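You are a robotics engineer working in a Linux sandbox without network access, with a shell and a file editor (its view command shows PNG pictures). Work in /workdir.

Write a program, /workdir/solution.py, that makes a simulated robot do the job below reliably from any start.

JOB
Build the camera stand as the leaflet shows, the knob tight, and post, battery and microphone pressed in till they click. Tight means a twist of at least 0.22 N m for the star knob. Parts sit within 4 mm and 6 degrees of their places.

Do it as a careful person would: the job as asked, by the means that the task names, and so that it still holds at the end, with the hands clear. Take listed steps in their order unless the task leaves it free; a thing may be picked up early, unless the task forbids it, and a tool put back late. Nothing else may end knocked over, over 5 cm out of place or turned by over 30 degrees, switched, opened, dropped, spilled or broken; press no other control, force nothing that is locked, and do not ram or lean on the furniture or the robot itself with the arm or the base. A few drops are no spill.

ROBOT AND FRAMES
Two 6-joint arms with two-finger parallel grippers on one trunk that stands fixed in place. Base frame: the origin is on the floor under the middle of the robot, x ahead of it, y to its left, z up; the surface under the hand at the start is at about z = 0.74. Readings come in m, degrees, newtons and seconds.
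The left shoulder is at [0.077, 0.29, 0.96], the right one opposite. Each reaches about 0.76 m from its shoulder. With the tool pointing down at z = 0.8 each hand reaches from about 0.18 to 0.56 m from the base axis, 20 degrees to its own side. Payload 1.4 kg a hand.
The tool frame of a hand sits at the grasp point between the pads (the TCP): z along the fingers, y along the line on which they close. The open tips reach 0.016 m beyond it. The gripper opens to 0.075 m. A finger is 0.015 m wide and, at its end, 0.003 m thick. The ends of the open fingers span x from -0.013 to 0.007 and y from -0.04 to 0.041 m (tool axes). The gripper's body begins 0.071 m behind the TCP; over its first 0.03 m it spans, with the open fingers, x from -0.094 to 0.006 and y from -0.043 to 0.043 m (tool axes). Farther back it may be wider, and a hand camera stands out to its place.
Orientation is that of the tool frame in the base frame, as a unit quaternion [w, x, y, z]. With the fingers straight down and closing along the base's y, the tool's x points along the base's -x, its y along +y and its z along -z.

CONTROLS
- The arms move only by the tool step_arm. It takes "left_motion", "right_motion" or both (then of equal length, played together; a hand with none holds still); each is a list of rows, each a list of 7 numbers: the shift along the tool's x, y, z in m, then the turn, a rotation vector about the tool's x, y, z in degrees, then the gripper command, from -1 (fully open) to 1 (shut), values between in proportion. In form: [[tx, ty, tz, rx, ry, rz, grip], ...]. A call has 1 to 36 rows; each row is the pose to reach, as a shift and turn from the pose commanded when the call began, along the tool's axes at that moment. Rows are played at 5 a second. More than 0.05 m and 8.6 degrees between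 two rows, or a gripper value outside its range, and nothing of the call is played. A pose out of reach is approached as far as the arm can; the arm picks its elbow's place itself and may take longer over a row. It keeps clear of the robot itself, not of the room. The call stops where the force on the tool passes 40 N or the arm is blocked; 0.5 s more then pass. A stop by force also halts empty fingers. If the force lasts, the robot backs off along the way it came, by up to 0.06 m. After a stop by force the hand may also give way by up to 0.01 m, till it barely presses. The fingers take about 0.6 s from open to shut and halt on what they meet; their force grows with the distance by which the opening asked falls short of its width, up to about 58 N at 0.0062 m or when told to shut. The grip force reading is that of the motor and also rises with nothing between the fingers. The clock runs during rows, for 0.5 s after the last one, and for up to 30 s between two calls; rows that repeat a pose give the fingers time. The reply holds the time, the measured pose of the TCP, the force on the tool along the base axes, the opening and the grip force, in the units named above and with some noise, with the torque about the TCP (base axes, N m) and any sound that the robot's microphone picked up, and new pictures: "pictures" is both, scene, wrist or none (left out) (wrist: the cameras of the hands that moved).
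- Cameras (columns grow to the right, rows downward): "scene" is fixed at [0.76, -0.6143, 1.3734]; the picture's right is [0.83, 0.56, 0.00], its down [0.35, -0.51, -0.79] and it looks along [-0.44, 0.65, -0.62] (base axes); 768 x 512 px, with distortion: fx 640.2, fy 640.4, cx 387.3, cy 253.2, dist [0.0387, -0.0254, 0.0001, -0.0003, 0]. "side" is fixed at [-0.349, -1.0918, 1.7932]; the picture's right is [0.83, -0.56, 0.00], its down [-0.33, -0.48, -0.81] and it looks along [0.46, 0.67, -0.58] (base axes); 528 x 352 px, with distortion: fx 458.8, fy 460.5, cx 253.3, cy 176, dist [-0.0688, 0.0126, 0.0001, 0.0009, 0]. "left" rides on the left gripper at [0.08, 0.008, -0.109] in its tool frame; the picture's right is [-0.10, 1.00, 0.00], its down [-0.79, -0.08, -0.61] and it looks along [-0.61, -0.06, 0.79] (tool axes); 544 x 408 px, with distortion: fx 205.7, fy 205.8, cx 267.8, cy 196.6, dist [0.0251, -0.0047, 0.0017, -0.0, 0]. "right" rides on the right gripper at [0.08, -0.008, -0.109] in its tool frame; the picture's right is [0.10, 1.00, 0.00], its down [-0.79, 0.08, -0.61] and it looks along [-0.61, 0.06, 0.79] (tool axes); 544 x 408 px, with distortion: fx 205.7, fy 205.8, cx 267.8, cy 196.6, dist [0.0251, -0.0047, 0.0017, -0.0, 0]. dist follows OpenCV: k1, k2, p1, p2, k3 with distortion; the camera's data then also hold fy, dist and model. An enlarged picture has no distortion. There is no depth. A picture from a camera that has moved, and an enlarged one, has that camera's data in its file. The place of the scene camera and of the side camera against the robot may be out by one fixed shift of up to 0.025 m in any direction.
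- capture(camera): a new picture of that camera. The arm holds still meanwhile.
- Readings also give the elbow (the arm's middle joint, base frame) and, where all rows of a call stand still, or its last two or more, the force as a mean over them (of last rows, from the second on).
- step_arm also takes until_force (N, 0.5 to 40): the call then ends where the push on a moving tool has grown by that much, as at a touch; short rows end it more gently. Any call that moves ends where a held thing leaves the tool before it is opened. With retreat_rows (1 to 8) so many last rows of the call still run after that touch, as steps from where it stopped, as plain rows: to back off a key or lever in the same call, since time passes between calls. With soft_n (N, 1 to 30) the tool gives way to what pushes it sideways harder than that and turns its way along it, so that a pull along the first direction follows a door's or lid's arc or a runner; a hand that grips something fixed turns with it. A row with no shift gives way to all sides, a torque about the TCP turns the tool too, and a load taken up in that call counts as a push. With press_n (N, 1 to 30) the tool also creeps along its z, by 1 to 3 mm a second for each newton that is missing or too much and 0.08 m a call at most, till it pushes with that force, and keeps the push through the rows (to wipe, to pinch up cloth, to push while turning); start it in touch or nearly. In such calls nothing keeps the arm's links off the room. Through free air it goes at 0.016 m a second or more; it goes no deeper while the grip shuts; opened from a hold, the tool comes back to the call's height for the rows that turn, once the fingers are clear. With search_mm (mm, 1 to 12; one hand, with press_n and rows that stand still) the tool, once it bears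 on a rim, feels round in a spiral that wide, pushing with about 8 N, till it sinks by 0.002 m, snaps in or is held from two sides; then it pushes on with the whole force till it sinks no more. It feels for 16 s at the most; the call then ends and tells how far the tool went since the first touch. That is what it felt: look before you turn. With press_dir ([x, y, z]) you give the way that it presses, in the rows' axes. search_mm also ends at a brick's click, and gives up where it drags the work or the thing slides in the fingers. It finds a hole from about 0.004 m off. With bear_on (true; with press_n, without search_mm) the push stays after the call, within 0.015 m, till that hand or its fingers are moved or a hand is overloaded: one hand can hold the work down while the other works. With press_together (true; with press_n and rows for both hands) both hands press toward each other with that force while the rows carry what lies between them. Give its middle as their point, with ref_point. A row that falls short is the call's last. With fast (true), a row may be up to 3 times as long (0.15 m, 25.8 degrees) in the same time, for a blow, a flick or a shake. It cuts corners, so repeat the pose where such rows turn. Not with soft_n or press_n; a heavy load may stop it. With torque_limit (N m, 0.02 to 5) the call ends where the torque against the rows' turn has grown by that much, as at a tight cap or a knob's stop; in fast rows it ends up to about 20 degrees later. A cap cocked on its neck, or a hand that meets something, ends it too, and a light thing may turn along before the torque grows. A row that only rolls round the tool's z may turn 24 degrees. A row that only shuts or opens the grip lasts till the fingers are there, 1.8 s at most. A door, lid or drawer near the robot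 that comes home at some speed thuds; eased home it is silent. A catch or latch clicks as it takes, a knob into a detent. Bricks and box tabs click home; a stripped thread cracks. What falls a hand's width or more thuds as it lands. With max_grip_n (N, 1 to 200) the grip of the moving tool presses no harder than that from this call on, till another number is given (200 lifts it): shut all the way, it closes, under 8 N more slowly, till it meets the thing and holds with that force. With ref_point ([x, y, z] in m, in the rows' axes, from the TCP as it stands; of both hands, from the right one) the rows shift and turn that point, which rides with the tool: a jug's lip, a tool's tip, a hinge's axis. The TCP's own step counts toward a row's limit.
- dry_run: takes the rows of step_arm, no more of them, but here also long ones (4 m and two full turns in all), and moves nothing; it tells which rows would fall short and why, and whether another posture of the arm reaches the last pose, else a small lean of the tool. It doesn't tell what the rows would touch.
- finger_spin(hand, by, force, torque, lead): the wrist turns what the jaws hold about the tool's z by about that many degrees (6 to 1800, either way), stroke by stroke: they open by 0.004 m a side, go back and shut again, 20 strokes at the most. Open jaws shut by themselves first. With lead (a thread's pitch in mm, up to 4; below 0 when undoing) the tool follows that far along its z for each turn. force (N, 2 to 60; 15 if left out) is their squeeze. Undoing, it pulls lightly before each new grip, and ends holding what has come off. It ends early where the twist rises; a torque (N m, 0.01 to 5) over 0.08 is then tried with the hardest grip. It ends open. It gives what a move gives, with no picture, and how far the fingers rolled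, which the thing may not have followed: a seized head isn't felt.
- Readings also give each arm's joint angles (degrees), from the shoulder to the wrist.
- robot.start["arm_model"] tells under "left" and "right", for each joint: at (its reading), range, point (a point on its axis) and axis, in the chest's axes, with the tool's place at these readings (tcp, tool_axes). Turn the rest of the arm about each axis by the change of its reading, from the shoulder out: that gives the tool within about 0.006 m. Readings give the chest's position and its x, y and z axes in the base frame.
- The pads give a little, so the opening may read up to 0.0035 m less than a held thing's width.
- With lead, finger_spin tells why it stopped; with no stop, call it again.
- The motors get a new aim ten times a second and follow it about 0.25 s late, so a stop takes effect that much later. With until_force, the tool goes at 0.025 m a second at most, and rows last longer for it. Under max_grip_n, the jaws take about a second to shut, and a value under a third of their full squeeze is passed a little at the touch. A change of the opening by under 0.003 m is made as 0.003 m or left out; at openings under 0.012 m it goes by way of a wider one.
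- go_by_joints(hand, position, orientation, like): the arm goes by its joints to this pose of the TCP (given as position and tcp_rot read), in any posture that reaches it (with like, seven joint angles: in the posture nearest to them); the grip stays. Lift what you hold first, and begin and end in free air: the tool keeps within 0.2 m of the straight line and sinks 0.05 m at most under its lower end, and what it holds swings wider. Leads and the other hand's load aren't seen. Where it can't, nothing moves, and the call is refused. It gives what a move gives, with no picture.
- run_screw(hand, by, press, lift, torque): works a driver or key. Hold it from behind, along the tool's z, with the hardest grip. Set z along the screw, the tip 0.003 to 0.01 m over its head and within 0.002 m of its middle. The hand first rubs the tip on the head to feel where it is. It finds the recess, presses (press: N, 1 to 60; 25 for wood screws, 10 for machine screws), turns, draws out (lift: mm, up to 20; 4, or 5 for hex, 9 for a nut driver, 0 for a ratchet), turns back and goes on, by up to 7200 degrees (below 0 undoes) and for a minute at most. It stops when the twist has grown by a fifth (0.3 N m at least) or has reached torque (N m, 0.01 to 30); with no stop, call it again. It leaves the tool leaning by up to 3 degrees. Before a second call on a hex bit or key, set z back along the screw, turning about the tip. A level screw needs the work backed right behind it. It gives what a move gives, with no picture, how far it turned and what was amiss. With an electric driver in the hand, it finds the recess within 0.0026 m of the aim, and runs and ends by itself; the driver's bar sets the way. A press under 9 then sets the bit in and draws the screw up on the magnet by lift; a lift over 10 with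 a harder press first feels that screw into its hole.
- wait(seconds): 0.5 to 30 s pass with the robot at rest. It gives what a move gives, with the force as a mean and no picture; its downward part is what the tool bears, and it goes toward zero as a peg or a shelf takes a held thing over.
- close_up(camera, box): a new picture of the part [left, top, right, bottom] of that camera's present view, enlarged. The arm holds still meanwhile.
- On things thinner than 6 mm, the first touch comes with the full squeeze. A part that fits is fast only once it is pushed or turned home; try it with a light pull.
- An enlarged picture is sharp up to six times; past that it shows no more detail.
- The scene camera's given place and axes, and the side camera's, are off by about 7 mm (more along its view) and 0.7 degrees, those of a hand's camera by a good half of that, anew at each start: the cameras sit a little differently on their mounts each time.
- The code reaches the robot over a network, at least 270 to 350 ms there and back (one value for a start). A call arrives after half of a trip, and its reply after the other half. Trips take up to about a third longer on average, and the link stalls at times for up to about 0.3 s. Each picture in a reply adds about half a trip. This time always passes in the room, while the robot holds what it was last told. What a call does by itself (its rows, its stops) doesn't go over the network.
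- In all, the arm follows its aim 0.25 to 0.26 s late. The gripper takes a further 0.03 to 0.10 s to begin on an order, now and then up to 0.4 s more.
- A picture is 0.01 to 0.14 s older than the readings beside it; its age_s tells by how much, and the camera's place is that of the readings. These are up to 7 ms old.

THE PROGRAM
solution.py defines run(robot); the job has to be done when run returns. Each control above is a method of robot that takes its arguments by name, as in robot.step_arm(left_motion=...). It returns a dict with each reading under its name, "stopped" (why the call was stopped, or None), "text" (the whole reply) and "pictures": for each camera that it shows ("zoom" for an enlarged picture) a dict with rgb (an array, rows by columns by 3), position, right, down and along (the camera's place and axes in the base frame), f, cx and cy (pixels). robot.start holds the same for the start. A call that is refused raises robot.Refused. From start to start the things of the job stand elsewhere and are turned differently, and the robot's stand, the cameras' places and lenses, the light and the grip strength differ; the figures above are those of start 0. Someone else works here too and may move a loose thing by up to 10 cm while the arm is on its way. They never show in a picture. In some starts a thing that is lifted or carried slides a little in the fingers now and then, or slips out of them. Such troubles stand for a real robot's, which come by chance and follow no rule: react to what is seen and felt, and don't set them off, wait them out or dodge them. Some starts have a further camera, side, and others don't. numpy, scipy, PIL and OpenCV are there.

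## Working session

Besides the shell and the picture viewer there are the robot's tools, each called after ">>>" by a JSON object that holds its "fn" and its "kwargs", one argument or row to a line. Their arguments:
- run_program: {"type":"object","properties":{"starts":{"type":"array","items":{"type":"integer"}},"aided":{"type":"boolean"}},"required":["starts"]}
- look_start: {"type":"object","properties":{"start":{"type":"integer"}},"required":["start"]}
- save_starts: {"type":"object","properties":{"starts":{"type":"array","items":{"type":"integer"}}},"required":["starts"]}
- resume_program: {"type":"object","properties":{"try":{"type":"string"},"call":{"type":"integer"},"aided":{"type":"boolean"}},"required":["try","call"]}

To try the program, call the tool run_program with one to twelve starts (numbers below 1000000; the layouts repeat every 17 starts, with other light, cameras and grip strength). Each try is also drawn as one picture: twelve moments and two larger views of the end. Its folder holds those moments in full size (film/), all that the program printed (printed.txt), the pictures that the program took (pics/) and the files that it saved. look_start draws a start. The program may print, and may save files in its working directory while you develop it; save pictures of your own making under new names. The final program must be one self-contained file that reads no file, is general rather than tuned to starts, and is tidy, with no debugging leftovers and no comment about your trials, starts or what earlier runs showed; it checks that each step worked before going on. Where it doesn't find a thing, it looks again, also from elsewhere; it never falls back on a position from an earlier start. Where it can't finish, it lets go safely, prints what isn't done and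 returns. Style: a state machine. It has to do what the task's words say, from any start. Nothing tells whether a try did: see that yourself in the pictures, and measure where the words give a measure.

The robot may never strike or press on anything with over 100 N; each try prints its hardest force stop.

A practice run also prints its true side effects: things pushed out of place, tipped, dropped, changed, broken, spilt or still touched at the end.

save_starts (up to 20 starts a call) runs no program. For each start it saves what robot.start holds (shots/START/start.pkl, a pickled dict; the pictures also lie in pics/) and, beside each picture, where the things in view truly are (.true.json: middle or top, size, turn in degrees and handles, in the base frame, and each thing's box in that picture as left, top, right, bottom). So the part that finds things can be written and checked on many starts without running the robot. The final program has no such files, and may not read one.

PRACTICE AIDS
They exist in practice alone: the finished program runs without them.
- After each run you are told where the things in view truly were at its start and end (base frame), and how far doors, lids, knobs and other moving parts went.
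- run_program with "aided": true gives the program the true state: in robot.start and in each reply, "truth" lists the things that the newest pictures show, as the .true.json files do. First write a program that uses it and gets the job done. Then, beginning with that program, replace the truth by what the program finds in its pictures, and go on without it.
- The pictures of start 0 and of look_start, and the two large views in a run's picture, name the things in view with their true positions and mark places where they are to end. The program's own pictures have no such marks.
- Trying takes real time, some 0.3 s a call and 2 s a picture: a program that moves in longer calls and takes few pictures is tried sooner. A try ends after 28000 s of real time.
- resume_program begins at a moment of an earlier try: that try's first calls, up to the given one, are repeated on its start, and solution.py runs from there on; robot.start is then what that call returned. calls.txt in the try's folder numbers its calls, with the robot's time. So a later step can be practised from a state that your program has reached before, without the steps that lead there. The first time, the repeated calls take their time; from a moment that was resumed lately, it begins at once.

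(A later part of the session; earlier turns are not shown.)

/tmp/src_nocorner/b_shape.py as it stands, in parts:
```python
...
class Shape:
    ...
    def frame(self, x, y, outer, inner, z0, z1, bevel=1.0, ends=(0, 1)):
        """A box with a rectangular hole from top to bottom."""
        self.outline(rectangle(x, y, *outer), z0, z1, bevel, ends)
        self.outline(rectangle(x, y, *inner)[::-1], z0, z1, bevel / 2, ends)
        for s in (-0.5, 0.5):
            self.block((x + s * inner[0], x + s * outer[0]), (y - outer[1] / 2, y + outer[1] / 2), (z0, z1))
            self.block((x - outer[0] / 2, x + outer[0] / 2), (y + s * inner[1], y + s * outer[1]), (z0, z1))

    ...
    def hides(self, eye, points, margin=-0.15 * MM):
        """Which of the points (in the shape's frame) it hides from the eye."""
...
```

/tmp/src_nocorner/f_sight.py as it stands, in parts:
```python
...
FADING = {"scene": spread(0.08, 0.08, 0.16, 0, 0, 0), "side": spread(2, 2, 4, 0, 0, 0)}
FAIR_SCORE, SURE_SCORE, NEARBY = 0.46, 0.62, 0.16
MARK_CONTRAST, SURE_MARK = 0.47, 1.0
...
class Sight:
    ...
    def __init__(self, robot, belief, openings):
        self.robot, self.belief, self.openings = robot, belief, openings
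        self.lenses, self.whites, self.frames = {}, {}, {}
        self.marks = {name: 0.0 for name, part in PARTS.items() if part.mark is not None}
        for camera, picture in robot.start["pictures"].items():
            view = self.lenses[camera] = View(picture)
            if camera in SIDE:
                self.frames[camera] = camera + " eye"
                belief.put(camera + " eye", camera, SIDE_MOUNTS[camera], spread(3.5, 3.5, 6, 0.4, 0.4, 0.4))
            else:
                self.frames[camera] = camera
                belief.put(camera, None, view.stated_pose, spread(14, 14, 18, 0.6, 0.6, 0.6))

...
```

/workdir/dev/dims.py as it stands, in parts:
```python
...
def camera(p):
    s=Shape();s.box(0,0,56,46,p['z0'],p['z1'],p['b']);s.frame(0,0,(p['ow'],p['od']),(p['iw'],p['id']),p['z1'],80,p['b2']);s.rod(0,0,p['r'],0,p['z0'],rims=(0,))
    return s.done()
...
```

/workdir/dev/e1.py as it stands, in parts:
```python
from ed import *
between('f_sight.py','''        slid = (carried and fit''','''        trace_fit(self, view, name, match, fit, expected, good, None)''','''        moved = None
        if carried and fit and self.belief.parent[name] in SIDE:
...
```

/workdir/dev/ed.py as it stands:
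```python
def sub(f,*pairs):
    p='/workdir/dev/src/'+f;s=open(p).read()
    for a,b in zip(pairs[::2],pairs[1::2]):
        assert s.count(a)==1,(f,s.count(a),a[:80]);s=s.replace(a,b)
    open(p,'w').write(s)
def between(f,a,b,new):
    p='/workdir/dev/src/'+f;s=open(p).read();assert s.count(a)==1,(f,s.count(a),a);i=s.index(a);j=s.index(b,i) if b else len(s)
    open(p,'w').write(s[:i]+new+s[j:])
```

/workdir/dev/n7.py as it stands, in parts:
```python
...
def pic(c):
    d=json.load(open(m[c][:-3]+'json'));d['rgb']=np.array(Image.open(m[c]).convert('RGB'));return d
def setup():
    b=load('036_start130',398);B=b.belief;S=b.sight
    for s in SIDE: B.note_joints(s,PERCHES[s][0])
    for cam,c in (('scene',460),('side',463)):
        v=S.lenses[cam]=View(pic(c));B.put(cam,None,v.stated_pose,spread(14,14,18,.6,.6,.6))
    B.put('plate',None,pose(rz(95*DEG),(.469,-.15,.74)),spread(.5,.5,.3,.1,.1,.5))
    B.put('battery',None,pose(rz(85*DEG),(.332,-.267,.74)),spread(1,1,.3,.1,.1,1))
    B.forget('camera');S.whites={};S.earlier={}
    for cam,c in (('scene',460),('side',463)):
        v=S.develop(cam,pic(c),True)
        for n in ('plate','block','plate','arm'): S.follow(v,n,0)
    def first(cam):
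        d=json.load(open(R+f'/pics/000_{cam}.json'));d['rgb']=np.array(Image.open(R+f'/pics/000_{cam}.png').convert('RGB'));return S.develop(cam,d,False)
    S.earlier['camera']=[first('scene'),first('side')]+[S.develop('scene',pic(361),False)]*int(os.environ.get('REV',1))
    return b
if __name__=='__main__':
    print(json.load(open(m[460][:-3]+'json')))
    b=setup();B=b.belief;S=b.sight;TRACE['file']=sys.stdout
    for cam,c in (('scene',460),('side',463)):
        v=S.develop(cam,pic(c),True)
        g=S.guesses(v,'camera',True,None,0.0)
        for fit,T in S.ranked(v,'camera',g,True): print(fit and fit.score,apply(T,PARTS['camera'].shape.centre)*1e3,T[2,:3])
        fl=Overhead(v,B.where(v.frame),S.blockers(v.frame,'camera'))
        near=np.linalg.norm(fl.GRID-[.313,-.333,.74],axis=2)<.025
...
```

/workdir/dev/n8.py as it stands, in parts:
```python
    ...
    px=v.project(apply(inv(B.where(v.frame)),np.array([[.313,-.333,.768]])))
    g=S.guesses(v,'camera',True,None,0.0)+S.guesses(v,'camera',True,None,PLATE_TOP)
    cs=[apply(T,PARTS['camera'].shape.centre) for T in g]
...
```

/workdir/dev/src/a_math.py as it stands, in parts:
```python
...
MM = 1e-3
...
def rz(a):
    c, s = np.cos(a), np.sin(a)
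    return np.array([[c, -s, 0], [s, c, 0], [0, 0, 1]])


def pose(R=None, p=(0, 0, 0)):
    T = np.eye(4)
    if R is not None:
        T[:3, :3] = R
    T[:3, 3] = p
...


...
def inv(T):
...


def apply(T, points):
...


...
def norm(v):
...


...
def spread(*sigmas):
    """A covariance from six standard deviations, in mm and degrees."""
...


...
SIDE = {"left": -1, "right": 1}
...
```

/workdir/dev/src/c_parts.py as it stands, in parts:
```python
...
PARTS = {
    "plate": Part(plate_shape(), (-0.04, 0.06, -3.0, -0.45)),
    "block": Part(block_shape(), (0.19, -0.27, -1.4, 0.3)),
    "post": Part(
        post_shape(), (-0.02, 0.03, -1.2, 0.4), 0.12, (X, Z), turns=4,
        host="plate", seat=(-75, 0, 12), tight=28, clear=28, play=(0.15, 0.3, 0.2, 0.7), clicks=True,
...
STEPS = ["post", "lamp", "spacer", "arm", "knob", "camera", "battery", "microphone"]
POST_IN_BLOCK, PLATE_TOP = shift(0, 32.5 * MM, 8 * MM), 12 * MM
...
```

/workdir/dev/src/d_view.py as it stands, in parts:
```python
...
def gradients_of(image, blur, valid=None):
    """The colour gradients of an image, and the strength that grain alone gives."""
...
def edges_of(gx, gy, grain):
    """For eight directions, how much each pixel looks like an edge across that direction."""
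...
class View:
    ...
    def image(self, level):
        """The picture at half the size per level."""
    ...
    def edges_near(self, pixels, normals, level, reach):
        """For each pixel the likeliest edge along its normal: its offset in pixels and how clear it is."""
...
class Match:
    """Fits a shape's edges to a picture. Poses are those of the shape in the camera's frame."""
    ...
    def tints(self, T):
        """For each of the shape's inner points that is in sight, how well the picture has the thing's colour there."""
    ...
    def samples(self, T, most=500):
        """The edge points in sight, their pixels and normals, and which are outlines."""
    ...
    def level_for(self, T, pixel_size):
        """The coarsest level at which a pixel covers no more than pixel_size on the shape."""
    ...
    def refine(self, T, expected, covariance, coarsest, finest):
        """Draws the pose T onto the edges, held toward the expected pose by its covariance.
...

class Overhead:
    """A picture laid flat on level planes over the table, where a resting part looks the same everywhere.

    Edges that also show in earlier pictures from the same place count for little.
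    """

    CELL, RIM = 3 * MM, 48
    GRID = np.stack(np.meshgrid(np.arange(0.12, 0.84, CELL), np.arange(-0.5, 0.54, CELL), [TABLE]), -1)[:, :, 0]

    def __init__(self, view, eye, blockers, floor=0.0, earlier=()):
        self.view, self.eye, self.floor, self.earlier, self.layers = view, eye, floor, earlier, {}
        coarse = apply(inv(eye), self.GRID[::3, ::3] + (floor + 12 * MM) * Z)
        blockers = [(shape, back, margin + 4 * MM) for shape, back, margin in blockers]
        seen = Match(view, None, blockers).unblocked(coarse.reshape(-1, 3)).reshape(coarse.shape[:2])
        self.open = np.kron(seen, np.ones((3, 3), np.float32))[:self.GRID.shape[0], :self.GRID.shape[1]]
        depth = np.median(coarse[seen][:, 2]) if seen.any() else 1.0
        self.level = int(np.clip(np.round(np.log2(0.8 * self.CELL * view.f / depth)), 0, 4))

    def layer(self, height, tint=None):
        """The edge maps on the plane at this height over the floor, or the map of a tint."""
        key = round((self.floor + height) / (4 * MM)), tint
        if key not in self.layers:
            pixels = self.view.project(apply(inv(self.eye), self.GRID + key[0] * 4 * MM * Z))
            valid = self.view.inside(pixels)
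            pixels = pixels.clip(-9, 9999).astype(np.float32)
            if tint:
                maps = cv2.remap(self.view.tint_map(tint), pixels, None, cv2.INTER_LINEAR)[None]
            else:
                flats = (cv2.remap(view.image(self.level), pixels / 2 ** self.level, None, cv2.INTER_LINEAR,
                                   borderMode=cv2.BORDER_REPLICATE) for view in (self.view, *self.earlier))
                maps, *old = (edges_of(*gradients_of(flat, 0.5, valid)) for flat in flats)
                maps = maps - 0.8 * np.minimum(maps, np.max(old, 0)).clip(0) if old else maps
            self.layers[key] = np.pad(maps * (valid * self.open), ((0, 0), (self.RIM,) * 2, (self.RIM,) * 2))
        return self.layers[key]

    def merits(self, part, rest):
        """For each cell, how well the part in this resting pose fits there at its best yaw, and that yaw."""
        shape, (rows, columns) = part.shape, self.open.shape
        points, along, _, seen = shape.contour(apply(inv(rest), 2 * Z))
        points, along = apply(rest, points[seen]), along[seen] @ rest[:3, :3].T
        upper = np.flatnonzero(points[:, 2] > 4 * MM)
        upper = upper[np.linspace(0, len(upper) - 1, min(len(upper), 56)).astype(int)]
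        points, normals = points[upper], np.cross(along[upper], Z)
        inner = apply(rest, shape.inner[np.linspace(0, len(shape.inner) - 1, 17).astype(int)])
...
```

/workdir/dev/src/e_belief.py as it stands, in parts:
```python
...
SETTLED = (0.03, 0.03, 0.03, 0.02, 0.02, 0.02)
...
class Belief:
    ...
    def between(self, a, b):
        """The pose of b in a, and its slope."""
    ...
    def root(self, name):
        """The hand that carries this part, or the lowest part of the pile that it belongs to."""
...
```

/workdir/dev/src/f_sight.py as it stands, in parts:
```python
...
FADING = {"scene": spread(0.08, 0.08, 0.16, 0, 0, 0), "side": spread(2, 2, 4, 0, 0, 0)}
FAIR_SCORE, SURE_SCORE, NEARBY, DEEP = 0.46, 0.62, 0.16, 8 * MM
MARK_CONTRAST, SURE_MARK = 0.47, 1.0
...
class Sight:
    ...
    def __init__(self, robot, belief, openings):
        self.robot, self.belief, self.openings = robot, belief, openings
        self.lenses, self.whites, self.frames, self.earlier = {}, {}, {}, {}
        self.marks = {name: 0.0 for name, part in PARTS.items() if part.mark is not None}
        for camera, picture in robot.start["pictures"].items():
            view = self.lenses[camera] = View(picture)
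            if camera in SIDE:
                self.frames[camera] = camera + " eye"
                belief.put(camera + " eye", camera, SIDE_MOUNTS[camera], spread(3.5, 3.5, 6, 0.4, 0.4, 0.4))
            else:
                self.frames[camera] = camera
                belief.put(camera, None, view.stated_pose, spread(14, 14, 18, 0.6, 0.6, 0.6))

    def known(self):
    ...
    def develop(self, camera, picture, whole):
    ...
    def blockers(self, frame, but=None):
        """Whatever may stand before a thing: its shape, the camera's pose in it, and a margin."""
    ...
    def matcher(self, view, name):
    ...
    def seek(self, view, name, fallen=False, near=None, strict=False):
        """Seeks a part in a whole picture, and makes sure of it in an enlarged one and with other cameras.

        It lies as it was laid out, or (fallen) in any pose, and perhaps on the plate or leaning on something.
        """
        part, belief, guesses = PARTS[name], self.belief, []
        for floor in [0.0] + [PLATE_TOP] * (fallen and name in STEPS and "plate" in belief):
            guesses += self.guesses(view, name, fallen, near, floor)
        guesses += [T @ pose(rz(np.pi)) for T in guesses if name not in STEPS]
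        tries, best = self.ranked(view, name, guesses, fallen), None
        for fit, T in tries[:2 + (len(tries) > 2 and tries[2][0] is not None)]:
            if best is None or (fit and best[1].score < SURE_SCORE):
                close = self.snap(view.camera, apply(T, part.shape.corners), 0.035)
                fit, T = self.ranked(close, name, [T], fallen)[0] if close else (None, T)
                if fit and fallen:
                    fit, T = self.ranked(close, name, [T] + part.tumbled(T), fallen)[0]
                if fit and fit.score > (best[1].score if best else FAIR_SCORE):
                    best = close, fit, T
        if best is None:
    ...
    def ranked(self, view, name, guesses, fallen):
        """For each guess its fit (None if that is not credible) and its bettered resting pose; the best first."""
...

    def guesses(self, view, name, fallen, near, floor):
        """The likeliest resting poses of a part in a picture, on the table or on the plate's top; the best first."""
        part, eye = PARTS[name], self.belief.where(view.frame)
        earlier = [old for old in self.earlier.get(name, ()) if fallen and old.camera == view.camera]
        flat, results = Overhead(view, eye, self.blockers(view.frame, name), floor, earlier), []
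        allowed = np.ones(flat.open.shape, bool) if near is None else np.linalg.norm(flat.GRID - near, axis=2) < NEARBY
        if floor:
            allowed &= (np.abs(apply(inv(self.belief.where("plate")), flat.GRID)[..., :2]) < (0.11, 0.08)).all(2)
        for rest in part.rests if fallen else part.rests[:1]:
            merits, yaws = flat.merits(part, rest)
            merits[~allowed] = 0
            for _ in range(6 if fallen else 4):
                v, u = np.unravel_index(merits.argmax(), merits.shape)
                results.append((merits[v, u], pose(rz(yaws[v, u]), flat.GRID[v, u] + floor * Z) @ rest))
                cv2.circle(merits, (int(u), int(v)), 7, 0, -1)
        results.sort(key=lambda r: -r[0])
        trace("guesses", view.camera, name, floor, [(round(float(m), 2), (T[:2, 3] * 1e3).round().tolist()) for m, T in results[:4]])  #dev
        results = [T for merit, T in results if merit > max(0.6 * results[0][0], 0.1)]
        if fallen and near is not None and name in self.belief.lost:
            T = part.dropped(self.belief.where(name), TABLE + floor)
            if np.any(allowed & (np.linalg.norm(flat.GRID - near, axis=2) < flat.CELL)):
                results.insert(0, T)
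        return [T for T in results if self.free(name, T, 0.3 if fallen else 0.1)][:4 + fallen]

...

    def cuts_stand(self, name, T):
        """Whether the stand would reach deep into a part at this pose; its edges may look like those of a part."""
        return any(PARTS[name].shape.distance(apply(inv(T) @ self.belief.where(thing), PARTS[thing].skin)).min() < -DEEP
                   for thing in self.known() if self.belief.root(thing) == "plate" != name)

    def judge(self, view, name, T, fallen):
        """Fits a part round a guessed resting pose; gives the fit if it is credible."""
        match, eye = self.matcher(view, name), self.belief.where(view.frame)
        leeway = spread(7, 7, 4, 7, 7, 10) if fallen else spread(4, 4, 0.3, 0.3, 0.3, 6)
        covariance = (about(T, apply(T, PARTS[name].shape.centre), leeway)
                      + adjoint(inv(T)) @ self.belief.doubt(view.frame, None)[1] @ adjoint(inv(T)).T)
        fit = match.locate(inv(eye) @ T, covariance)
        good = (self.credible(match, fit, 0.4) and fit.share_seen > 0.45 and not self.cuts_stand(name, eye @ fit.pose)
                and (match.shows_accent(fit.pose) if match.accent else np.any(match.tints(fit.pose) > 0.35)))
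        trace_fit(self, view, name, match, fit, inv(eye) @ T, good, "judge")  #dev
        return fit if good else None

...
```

```bash
cd /workdir/dev; grep -n -A22 "def edges_near" src/d_view.py; grep -n -A14 "def hides" src/b_shape.py; grep -n -A16 "^def plate_shape" src/c_parts.py; python3 - <<'EOF'
s=open('n10.py').read()
i=s.index("    out=[]")
s=s[:i]+'''    S.earlier={}
    g=S.guesses(v,name,True,None,0.0)+S.guesses(v,name,True,None,PLATE_TOP)
    print(run,name,(c0[:2]*1e3).round())
    for f,T in S.ranked(v,name,g,True)[:5]:
        if not f or f.score<.5: continue
        c=apply(T,PARTS[name].shape.centre);shown=[]
        for thing in S.known():
            mt,P=S.matcher(v,thing),B.between(v.frame,thing)[0]
            pts,px,nr,_=mt.samples(P)
            if len(pts)<3: continue
            h=PARTS[name].shape.hides(inv(f.pose)[:3,3],apply(inv(f.pose)@P,pts),-3*MM)
            if h.sum():
                o,cl=v.edges_near(px[h],nr[h],0,2);shown+=list(cl*(np.abs(o)<1.2))
        then=Match(old,PARTS[name].shape,S.blockers(v.frame,name)).refine(f.pose,f.pose,spread(*SETTLED),0,0)
        print('   ','T' if norm(c[:2]-c0[:2])<.025 else 'x','%.2f'%f.score,(c*1e3).round(),'hidden',len(shown),'%.2f'%np.mean(shown or [0]),'then %.2f'%(then.score if then else 0),flush=True)
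'''
open('n11.py','w').write(s)
EOF
(python3 n11.py camera 25 0 2 > /tmp/a.txt 2>&1 &); python3 n11.py camera 25 1 2 > /tmp/b.txt 2>&1; sleep 3; cat /tmp/a.txt /tmp/b.txt
```

```text
92:    def edges_near(self, pixels, normals, level, reach):
93-        """For each pixel the likeliest edge along its normal: its offset in pixels and how clear it is."""
94-        gx, gy, grain = self.gradient(level)
95-        steps = np.arange(-reach - 1, reach + 1.1, 0.5)
96-        tangents = normals[:, ::-1] * [-1, 1]
97-        line = pixels[:, None] / 2 ** level + steps[:, None] * normals[:, None]
98-        sx = sy = 0
99-        for slide in (-1.5, 0, 1.5):
100-            at = (line + slide * tangents[:, None]).astype(np.float32)
101-            sx = sx + cv2.remap(gx, at, None, cv2.INTER_LINEAR) / 3
102-            sy = sy + cv2.remap(gy, at, None, cv2.INTER_LINEAR) / 3
103-        across = np.linalg.norm(sx * normals[:, None, :1] + sy * normals[:, None, 1:], axis=2)
104-        straight = across ** 2 / ((sx * sx + sy * sy).sum(2) + 1e-9)
105-        before, here, after = across[:, :-2], across[:, 1:-1], across[:, 2:]
106-        merit = ((here >= before) & (here > after)) * np.sqrt(here) * straight[:, 1:-1] ** 2
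107-        merit = merit * np.exp(-0.5 * (steps[1:-1] / (0.6 * reach)) ** 2)
108-        rows, best = np.arange(len(pixels)), merit.argmax(1)
109-        a, b, c = before[rows, best], here[rows, best], after[rows, best]
110-        offset = steps[1:-1][best] + 0.25 * (a - c) / np.minimum(a - 2 * b + c, -1e-9)
111-        clear = (merit[rows, best] > 0) * b * b / (b * b + (2 * grain + 0.03) ** 2) * straight[rows, best + 1] ** 2
112-        return np.clip(offset, -reach - 1, reach + 1) * 2 ** level, clear
113-
114-
98:    def hides(self, eye, points, margin=-0.15 * MM):
99-        """Which of the points (in the shape's frame) it hides from the eye."""
100-        hidden = np.zeros(len(points), bool)
101-        ray = eye - points
102-        t = np.clip(((self.middle - points) * ray).sum(1) / (ray * ray).sum(1), 0, 1)
103-        near = np.linalg.norm(points + t[:, None] * ray - self.middle, axis=1) < self.radius + 2 * abs(margin)
104-        if near.any():
105-            outside = self.planes[:, :3] @ points[near].T + self.planes[:, 3:] - margin
106-            rate = self.planes[:, :3] @ ray[near].T
107-            crossing = -outside / np.where(np.abs(rate) < 1e-12, 1e-12, rate)
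108-            enter = np.maximum.reduceat(np.where(rate <= -1e-12, crossing, 0), self.starts)
109-            leave = np.minimum.reduceat(np.where(rate > -1e-12, crossing, 1), self.starts)
110-            hidden[near] = (np.maximum(enter, 0) < np.minimum(leave, 1)).any(0)
111-        return hidden
112-
5:def plate_shape():
6-    s = Shape(3)
7-    s.box(0, 0, 200, 140, 0, 12, 3.0)
8-    grid = rectangle(23, -12, 85.3, 85.3)
9-    for k in range(4):
10-        s.edge((*grid[k], 12.2), (*grid[k - 1], 12.2), Z, Z)
11-    s.step = 1.5
12-    s.frame(-75, 0, (38, 38), (24.8, 24.8), 12, 40, 0.5)
13-    s.rod(78, 50, 11, 12, 31.5)
14-    s.circle(78, 50, 3.2, 31.5, (-1, 0), (0, 1))
15-    return s.done()
16-
17-
18-def block_shape():
19-    s = Shape(3)
20-    s.frame(0, 32.5, (52, 65), (28, 28), 0, 34, ends=(1,))
21-    s.box(0, -32.5, 52, 65, 0, 28, ends=(1,))
036_start119 camera [ 362. -296.]
    T 0.62 [ 360. -295.  784.] hidden 0 0.00 then 0.01
    x 0.58 [ 396. -172.  780.] hidden 33 0.53 then 0.48
    x 0.57 [ 396. -170.  775.] hidden 35 0.53 then 0.61
    T 0.53 [ 368. -297.  784.] hidden 0 0.00 then 0.01
036_start121 camera [ 449. -251.]
    x 0.72 [494. -62. 780.] hidden 17 0.75 then 0.70
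    x 0.69 [494. -97. 775.] hidden 23 0.89 then 0.67
    x 0.67 [495. -74. 775.] hidden 27 0.79 then 0.60
036_start123 camera [ 561. -217.]
    x 0.62 [ 348. -238.  775.] hidden 51 0.49 then 0.64
    T 0.59 [ 561. -217.  784.] hidden 0 0.00 then 0.02
    x 0.56 [ 441. -171.  775.] hidden 27 0.96 then 0.55
    x 0.56 [ 426. -227.  775.] hidden 29 0.66 then 0.47
    x 0.52 [263.  25. 763.] hidden 54 0.54 then 0.43
036_start125 camera [ 401. -193.]
    x 0.70 [331.  29. 775.] hidden 16 0.97 then 0.61
    x 0.69 [330.  21. 780.] hidden 31 0.79 then 0.65
    x 0.58 [339. -78. 775.] hidden 43 0.97 then 0.53
    T 0.52 [ 400. -191.  784.] hidden 0 0.00 then 0.03
036_start127 camera [482. -94.]
037_start131 camera [ 353. -290.]
    T 0.62 [ 353. -288.  784.] hidden 0 0.00 then 0.02
    x 0.58 [437. -95. 780.] hidden 20 0.78 then 0.57
    x 0.50 [ 430. -195.  775.] hidden 44 0.93 then 0.46
036_start120 camera [ 583. -116.]
    T 0.66 [ 583. -116.  784.] hidden 0 0.00 then 0.02
036_start122 camera [ 437. -333.]
    x 0.72 [425. -55. 780.] hidden 19 0.80 then 0.66
    x 0.68 [425. -52. 775.] hidden 18 0.90 then 0.62
    T 0.60 [ 437. -332.  784.] hidden 0 0.00 then 0.02
036_start124 camera [ 559. -195.]
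    T 0.61 [ 558. -195.  784.] hidden 0 0.00 then 0.01
036_start126 camera [ 550. -289.]
    x 0.76 [436. -65. 775.] hidden 18 0.90 then 0.78
    T 0.69 [ 550. -289.  784.] hidden 0 0.00 then 0.01
    x 0.60 [403. -40. 780.] hidden 0 0.00 then 0.61
036_start128 camera [ 332. -140.]
    T 0.62 [ 331. -141.  784.] hidden 0 0.00 then 0.04
036_start130 camera [340.  57.]
    x 0.69 [ 429. -186.  775.] hidden 19 0.96 then 0.66
    T 0.65 [339.  59. 784.] hidden 0 0.00 then 0.02
```

```bash
cd /workdir/dev; cat > /tmp/e6.py <<'EOF'
from ed import *
between('f_sight.py','    def cuts_stand(','    def judge(self','''    def shows_through(self, view, name, T):
        """Whether edges of other things show where a part would hide them; T is its pose in the camera's frame."""
        shown = []
        for thing in (thing for thing in self.known() if self.belief.root(thing) != name != thing):
            match, S = self.matcher(view, thing), self.belief.between(view.frame, thing)[0]
            points, pixels, normals, _ = match.samples(S)
            hidden = PARTS[name].shape.hides(inv(T)[:3, 3], apply(inv(T) @ S, points), -3 * MM)
            if hidden.any():
                level = match.level_for(S, 1.5 * MM)
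                offset, clear = view.edges_near(pixels[hidden], normals[hidden], level, 2)
                shown += list(clear * (np.abs(offset) < 1.2 * 2 ** level))
        return len(shown) > 12 and np.mean(shown) > 0.45

''')
sub('f_sight.py',' and not self.cuts_stand(name, eye @ fit.pose)\n','\n','''np.any(match.tints(fit.pose) > 0.35)))
''','''np.any(match.tints(fit.pose) > 0.35))
                and not (fallen and self.shows_through(view, name, fit.pose)))
''','FAIR_SCORE, SURE_SCORE, NEARBY, DEEP = 0.46, 0.62, 0.16, 8 * MM','FAIR_SCORE, SURE_SCORE, NEARBY = 0.46, 0.62, 0.16')
EOF
PYTHONPATH=. python3 /tmp/e6.py; (python3 n10.py camera 60 0 2 > /tmp/a.txt 2>&1 &); python3 n10.py camera 60 1 2 > /tmp/b.txt 2>&1; sleep 6; cat /tmp/a.txt /tmp/b.txt; sed -n 362,368p ../runs/040_start164/calls.txt | tr '\n' ' '
```

```text
036_start119 camera [ 362. -296.] T0.62 T0.53 T0.43 x- | x0.62 T0.62 T0.57 T0.53
036_start121 camera [ 449. -251.] x0.45 x0.44 x- x- | T- x- T- x-
036_start123 camera [ 561. -217.] T0.59 T0.42 x- x- | T0.59 x0.51 T0.42 T-
036_start125 camera [ 401. -193.] T0.52 T0.49 T- x- | T0.52 T0.49 T- x-
036_start127 camera [482. -94.] x- x- x- x- | x- x- x- x-
037_start131 camera [ 353. -290.] T0.62 T0.43 T0.42 x- | T0.62 T0.47 T0.43 T0.42
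037_start133 camera [ 418. -233.] T0.64 T0.54 T0.46 x- | T0.64 T0.54 T0.46 T0.46
037_start135 camera [ 351. -225.] T0.56 x- x- x- | T0.56 T0.42 T- T-
036_start120 camera [ 583. -116.] T0.66 T0.47 x- x- | T0.66 T0.51 T0.47 T0.44
036_start122 camera [ 437. -333.] T0.60 T0.47 T0.43 x- | T0.60 T0.47 T0.43 T-
036_start124 camera [ 559. -195.] T0.61 T- T- x- | T0.61 T- T- x-
036_start126 camera [ 550. -289.] T0.69 x0.64 x0.60 T0.45 | T0.69 x0.60 T0.48 T0.45
036_start128 camera [ 332. -140.] T0.62 x- x- x- | T0.62 x- x- x-
036_start130 camera [340.  57.] T0.65 x- x- x- | T0.65 x- x- x-
037_start132 camera [ 535. -191.] T0.56 x0.52 T0.44 T0.42 | x0.57 T0.49 T0.44 T0.42
037_start134 camera [341. -15.] T0.56 x0.51 x0.42 x- | T0.58 x0.42 T- x-
362 809.4 s step_arm 363 815.2 s step_arm 364 817.6 s step_arm 365 818.0 s capture 366 818.7 s close_up 367 819.4 s close_up 368 821.8 s step_arm 
```

```bash
cd /workdir/dev; cat > /tmp/e7.py <<'EOF'
from ed import *
sub('f_sight.py','''        earlier = [old for old in self.earlier.get(name, ()) if fallen and old.camera == view.camera]
''','',
'self.lenses, self.whites, self.frames, self.earlier = {}, {}, {}, {}','self.lenses, self.whites, self.frames = {}, {}, {}',
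'''        part, belief, guesses = PARTS[name], self.belief, []
        for floor in [0.0] + [PLATE_TOP] * (fallen and name in STEPS and "plate" in belief):
            guesses += self.guesses(view, name, fallen, near, floor)
        guesses += [T @ pose(rz(np.pi)) for T in guesses if name not in STEPS]
        tries, best = self.ranked(view, name, guesses, fallen), None
''','''        part, belief = PARTS[name], self.belief
        tries, best = self.ranked(view, name, self.candidates(view, name, fallen, near), fallen), None
''','''    def guesses(self, view, name, fallen, near, floor):
''','''    def candidates(self, view, name, fallen, near):
        """The guesses to judge. A fallen part is also sought on the plate, and among what is new to a fixed camera."""
        found = self.guesses(view, name, fallen, near)
        if fallen and view.camera not in SIDE:
            found += [T for T in self.guesses(view, name, fallen, near, earlier=self.lenses[view.camera])
                      if not any(np.allclose(T, S, atol=0.01) for S in found)]
        if fallen and name in STEPS and "plate" in self.belief:
            found += self.guesses(view, name, fallen, near, PLATE_TOP)
        return found + [T @ pose(rz(np.pi)) for T in found if name not in STEPS]

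    def guesses(self, view, name, fallen, near, floor=0.0, earlier=None):
''')
sub('d_view.py','''    Edges that also show in earlier pictures from the same place count for little.''','''    Given an earlier picture from the same place, the edges that show there too count for little.''',
'earlier=()):','earlier=None):','''margin + 4 * MM) for shape''','''margin + (MARG if earlier else 4) * MM) for shape''',
'''                flats = (cv2.remap(view.image(self.level), pixels / 2 ** self.level, None, cv2.INTER_LINEAR,
                                   borderMode=cv2.BORDER_REPLICATE) for view in (self.view, *self.earlier))
                maps, *old = (edges_of(*gradients_of(flat, 0.5, valid)) for flat in flats)
                maps = maps - 0.8 * np.minimum(maps, np.max(old, 0)).clip(0) if old else maps
''','''                maps = self.edges(self.view, pixels, valid)
                if self.earlier:
                    maps -= 0.8 * np.minimum(maps, self.edges(self.earlier, pixels, valid)).clip(0)
''','''    def merits(self, part, rest):''','''    def edges(self, view, pixels, valid):
        flat = cv2.remap(view.image(self.level), pixels / 2 ** self.level, None, cv2.INTER_LINEAR,
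                         borderMode=cv2.BORDER_REPLICATE)
        return edges_of(*gradients_of(flat, 0.5, valid))

    def merits(self, part, rest):''','class Overhead:','MARG=float(os.environ.get("MARG",15))  #dev\nclass Overhead:')
s=open('n7.py').read()
s=s.replace("    S.earlier['camera']=[first('scene'),first('side')]+[S.develop('scene',pic(361),False)]*int(os.environ.get('REV',1))","    for cam in ('scene','side'): S.lenses[cam]=first(cam)")
open('n7.py','w').write(s)
s=open('n8.py').read().replace("S.guesses(v,'camera',True,None,0.0)+S.guesses(v,'camera',True,None,PLATE_TOP)","S.candidates(v,'camera',True,None)");open('n8.py','w').write(s)
EOF
PYTHONPATH=. python3 /tmp/e7.py; (MARG=25 V=1 python3 n8.py 460 463 | grep -v " fit " > /tmp/a.txt &) ; MARG=12 V=1 python3 n8.py 460 463 | grep -v " fit "; sleep 1; cat /tmp/a.txt
```

```text
0 guesses scene camera 0.0 [(0.72, [566.0, 65.0]), (0.7, [478.0, -240.0]), (0.69, [478.0, -245.0]), (0.61, [317.0, -139.0])]
0 guesses scene camera 0.0 [(0.48, [214.0, 167.0]), (0.47, [365.0, 272.0]), (0.47, [365.0, 323.0]), (0.46, [432.0, -378.0])]
0 guesses scene camera 0.012 [(0.78, [466.0, -247.0]), (0.76, [442.0, -172.0]), (0.75, [482.0, -241.0]), (0.73, [481.0, -242.0])]
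460 scene None truth px [[250.4  474.13]] rank [] 15 2.8s
     0.54 [ 473.47 -153.37  775.  ] [0. 1. 0.]
    6.8s
0 guesses side camera 0.0 [(0.73, [528.0, -99.0]), (0.63, [478.0, -47.0]), (0.62, [177.0, 359.0]), (0.61, [386.0, -151.0])]
0 guesses side camera 0.0 [(0.44, [282.0, -381.0]), (0.41, [386.0, -61.0]), (0.39, [395.0, -59.0]), (0.37, [278.0, -401.0])]
0 guesses side camera 0.012 [(0.67, [463.0, -152.0]), (0.66, [464.0, -161.0]), (0.63, [516.0, -135.0]), (0.62, [510.0, -87.0])]
463 side None truth px [[198.45 105.11]] rank [5] 15 2.4s
     0.44 [ 304.19 -345.5   768.  ] [1. 0. 0.]
     0.44 [ 293.76 -361.97  763.  ] [0. 1. 0.]
    5.9s
0 guesses scene camera 0.0 [(0.72, [566.0, 65.0]), (0.7, [478.0, -240.0]), (0.69, [478.0, -245.0]), (0.61, [317.0, -139.0])]
0 guesses scene camera 0.0 [(0.5, [318.0, 284.0]), (0.49, [214.0, 167.0]), (0.48, [365.0, 200.0]), (0.47, [214.0, 98.0])]
0 guesses scene camera 0.012 [(0.78, [466.0, -247.0]), (0.76, [442.0, -172.0]), (0.75, [482.0, -241.0]), (0.73, [481.0, -242.0])]
460 scene None truth px [[250.4  474.13]] rank [] 15 2.5s
     0.54 [ 473.47 -153.37  775.  ] [0. 1. 0.]
     0.47 [254.79 102.7  763.  ] [0. 1. 0.]
    7.0s
0 guesses side camera 0.0 [(0.73, [528.0, -99.0]), (0.63, [478.0, -47.0]), (0.62, [177.0, 359.0]), (0.61, [386.0, -151.0])]
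0 guesses side camera 0.0 [(0.44, [386.0, -61.0]), (0.37, [550.0, -93.0]), (0.37, [550.0, -90.0]), (0.36, [520.0, -121.0])]
0 guesses side camera 0.012 [(0.67, [463.0, -152.0]), (0.66, [464.0, -161.0]), (0.63, [516.0, -135.0]), (0.62, [510.0, -87.0])]
463 side None truth px [[198.45 105.11]] rank [] 15 2.5s
    5.9s
```

```bash
cd /workdir; cmp solution.py dev/final_040.py && echo same; wc solution.py; ls dev/src; grep -n "MARG" -r dev/src; diff -r dev/src dev/src_bak12 | head -200
```

```text
same
  3067  18941 155103 solution.py
_dev.py
a_math.py
b_shape.py
c_parts.py
d_view.py
e_belief.py
f_sight.py
g_plan.py
h_hands.py
i_arms.py
j_job.py
dev/src/d_view.py:290:MARG=float(os.environ.get("MARG",15))  #dev
dev/src/d_view.py:303:        blockers = [(shape, back, margin + (MARG if earlier else 4) * MM) for shape, back, margin in blockers]
diff -r dev/src/d_view.py dev/src_bak12/d_view.py
290d289
< MARG=float(os.environ.get("MARG",15))  #dev
292,295c291
<     """A picture laid flat on level planes over the table, where a resting part looks the same everywhere.
< 
<     Given an earlier picture from the same place, the edges that show there too count for little.
<     """
---
>     """A picture laid flat on level planes over the table, where a resting part looks the same everywhere."""
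300,301c296,297
<     def __init__(self, view, eye, blockers, floor=0.0, earlier=None):
<         self.view, self.eye, self.floor, self.earlier, self.layers = view, eye, floor, earlier, {}
---
>     def __init__(self, view, eye, blockers, floor=0.0):
>         self.view, self.eye, self.floor, self.layers = view, eye, floor, {}
303c299
<         blockers = [(shape, back, margin + (MARG if earlier else 4) * MM) for shape, back, margin in blockers]
---
>         blockers = [(shape, back, margin + 4 * MM) for shape, back, margin in blockers]
319,321c315,317
<                 maps = self.edges(self.view, pixels, valid)
<                 if self.earlier:
<                     maps -= 0.8 * np.minimum(maps, self.edges(self.earlier, pixels, valid)).clip(0)
---
>                 flat = cv2.remap(self.view.image(self.level), pixels / 2 ** self.level, None, cv2.INTER_LINEAR,
>                                  borderMode=cv2.BORDER_REPLICATE)
>                 maps = edges_of(*gradients_of(flat, 0.5, valid))
324,328d319
< 
<     def edges(self, view, pixels, valid):
<         flat = cv2.remap(view.image(self.level), pixels / 2 ** self.level, None, cv2.INTER_LINEAR,
<                          borderMode=cv2.BORDER_REPLICATE)
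<         return edges_of(*gradients_of(flat, 0.5, valid))
diff -r dev/src/f_sight.py dev/src_bak12/f_sight.py
254,255c254,258
<         part, belief = PARTS[name], self.belief
<         tries, best = self.ranked(view, name, self.candidates(view, name, fallen, near), fallen), None
---
>         part, belief, guesses = PARTS[name], self.belief, []
>         for floor in [0.0] + [PLATE_TOP] * (fallen and name in STEPS and "plate" in belief):
>             guesses += self.guesses(view, name, fallen, near, floor)
>         guesses += [T @ pose(rz(np.pi)) for T in guesses if name not in STEPS]
>         tries, best = self.ranked(view, name, guesses, fallen), None
283,293c286
<     def candidates(self, view, name, fallen, near):
<         """The guesses to judge. A fallen part is also sought on the plate, and among what is new to a fixed camera."""
<         found = self.guesses(view, name, fallen, near)
<         if fallen and view.camera not in SIDE:
<             found += [T for T in self.guesses(view, name, fallen, near, earlier=self.lenses[view.camera])
<                       if not any(np.allclose(T, S, atol=0.01) for S in found)]
<         if fallen and name in STEPS and "plate" in self.belief:
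<             found += self.guesses(view, name, fallen, near, PLATE_TOP)
<         return found + [T @ pose(rz(np.pi)) for T in found if name not in STEPS]
< 
<     def guesses(self, view, name, fallen, near, floor=0.0, earlier=None):
---
>     def guesses(self, view, name, fallen, near, floor):
296c289
<         flat, results = Overhead(view, eye, self.blockers(view.frame, name), floor, earlier), []
---
>         flat, results = Overhead(view, eye, self.blockers(view.frame, name), floor), []
303c296
<             for _ in range(6 if fallen else 4):
---
>             for _ in range(4):
317c310
<         """Whether a part could rest there without more than this share of its footprint lying in another."""
---
>         """Whether a part could be there without more than this share of it running through another."""
319d311
<         points[:, 2] = apply(T, PARTS[name].shape.corners)[:, 2].min() + 5 * MM
323,335d314
<     def shows_through(self, view, name, T):
<         """Whether edges of other things show where a part would hide them; T is its pose in the camera's frame."""
<         shown = []
<         for thing in (thing for thing in self.known() if self.belief.root(thing) != name != thing):
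<             match, S = self.matcher(view, thing), self.belief.between(view.frame, thing)[0]
<             points, pixels, normals, _ = match.samples(S)
<             hidden = PARTS[name].shape.hides(inv(T)[:3, 3], apply(inv(T) @ S, points), -3 * MM)
<             if hidden.any():
<                 level = match.level_for(S, 1.5 * MM)
<                 offset, clear = view.edges_near(pixels[hidden], normals[hidden], level, 2)
<                 shown += list(clear * (np.abs(offset) < 1.2 * 2 ** level))
<         return len(shown) > 12 and np.mean(shown) > 0.45
< 
344,345c323
<                 and (match.shows_accent(fit.pose) if match.accent else np.any(match.tints(fit.pose) > 0.35))
<                 and not (fallen and self.shows_through(view, name, fit.pose)))
---
>                 and (match.shows_accent(fit.pose) if match.accent else np.any(match.tints(fit.pose) > 0.35)))
```

```bash
cd /workdir; python3 -m py_compile solution.py && echo compiles; grep -n "^import\|^from" solution.py; echo "--- leftovers:"; grep -n -i "open(\|pickle\|environ\|truth\|imwrite\|imread\|#dev\|debug\|todo\|trial\|np.load\|np.save" solution.py; echo "--- prints:"; grep -n "print(" solution.py; echo "--- head:"; sed -n 1,25p solution.py; echo "--- tail:"; tail -20 solution.py; cmp solution.py dev/final_040.py && echo unchanged
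```

```text
compiles
7:from contextlib import suppress
8:from copy import deepcopy
9:from itertools import islice, product, takewhile
11:import cv2
12:import numpy as np
13:from scipy.spatial import ConvexHull
14:from scipy.spatial.transform import Rotation
--- leftovers:
--- prints:
2561:                print(f"Setback with the {self.name or 'survey'}: {trouble}")
3049:        print("Not done:", ", ".join(left + ["the knob is not tight"] * (not self.tight)))
3061:                print(f"Not sure: the {name} was mounted, but is not seen in its place")
--- head:
"""Builds the camera stand: post, lamp, spacer, arm, knob (tightened), camera, battery and microphone.

Edge models of the parts are fitted to the pictures (Sight). The fits and the joint readings feed one estimate of
where everything truly is (Belief). From that, the Planner chooses grasps and free ways, Hands moves the soft arms,
and the Builder, a state machine, takes the job from step to step and checks each.
"""
from contextlib import suppress
from copy import deepcopy
from itertools import islice, product, takewhile

import cv2
import numpy as np
from scipy.spatial import ConvexHull
from scipy.spatial.transform import Rotation

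MM = 1e-3
DEG = np.pi / 180
X, Y, Z = np.eye(3)
TABLE = 0.74


# ---------------------------------------------------------------- geometry

def rot(v):
    return cv2.Rodrigues(np.asarray(v, float).reshape(3))[0]
--- tail:
        left = [f"the {name} is not mounted" for name in STEPS if name not in self.mounted]
        print("Not done:", ", ".join(left + ["the knob is not tight"] * (not self.tight)))

    def finish(self):
        """Takes the hands clear, and looks once more at the parts that nothing holds down."""
        self.arms.park()
        for name in ("camera", "battery", "microphone"):
            if self.sight.confirm(name, ("scene", "side", *SIDE), widen=2.5) is False:
                self.belief.forget(name)
                if self.finder.search(name, True):
                    self.mounted.remove(name)
                    return self.next_step
                self.arms.park()
                print(f"Not sure: the {name} was mounted, but is not seen in its place")
                break
        return None


def run(robot):
    Builder(robot).run()
unchanged
```

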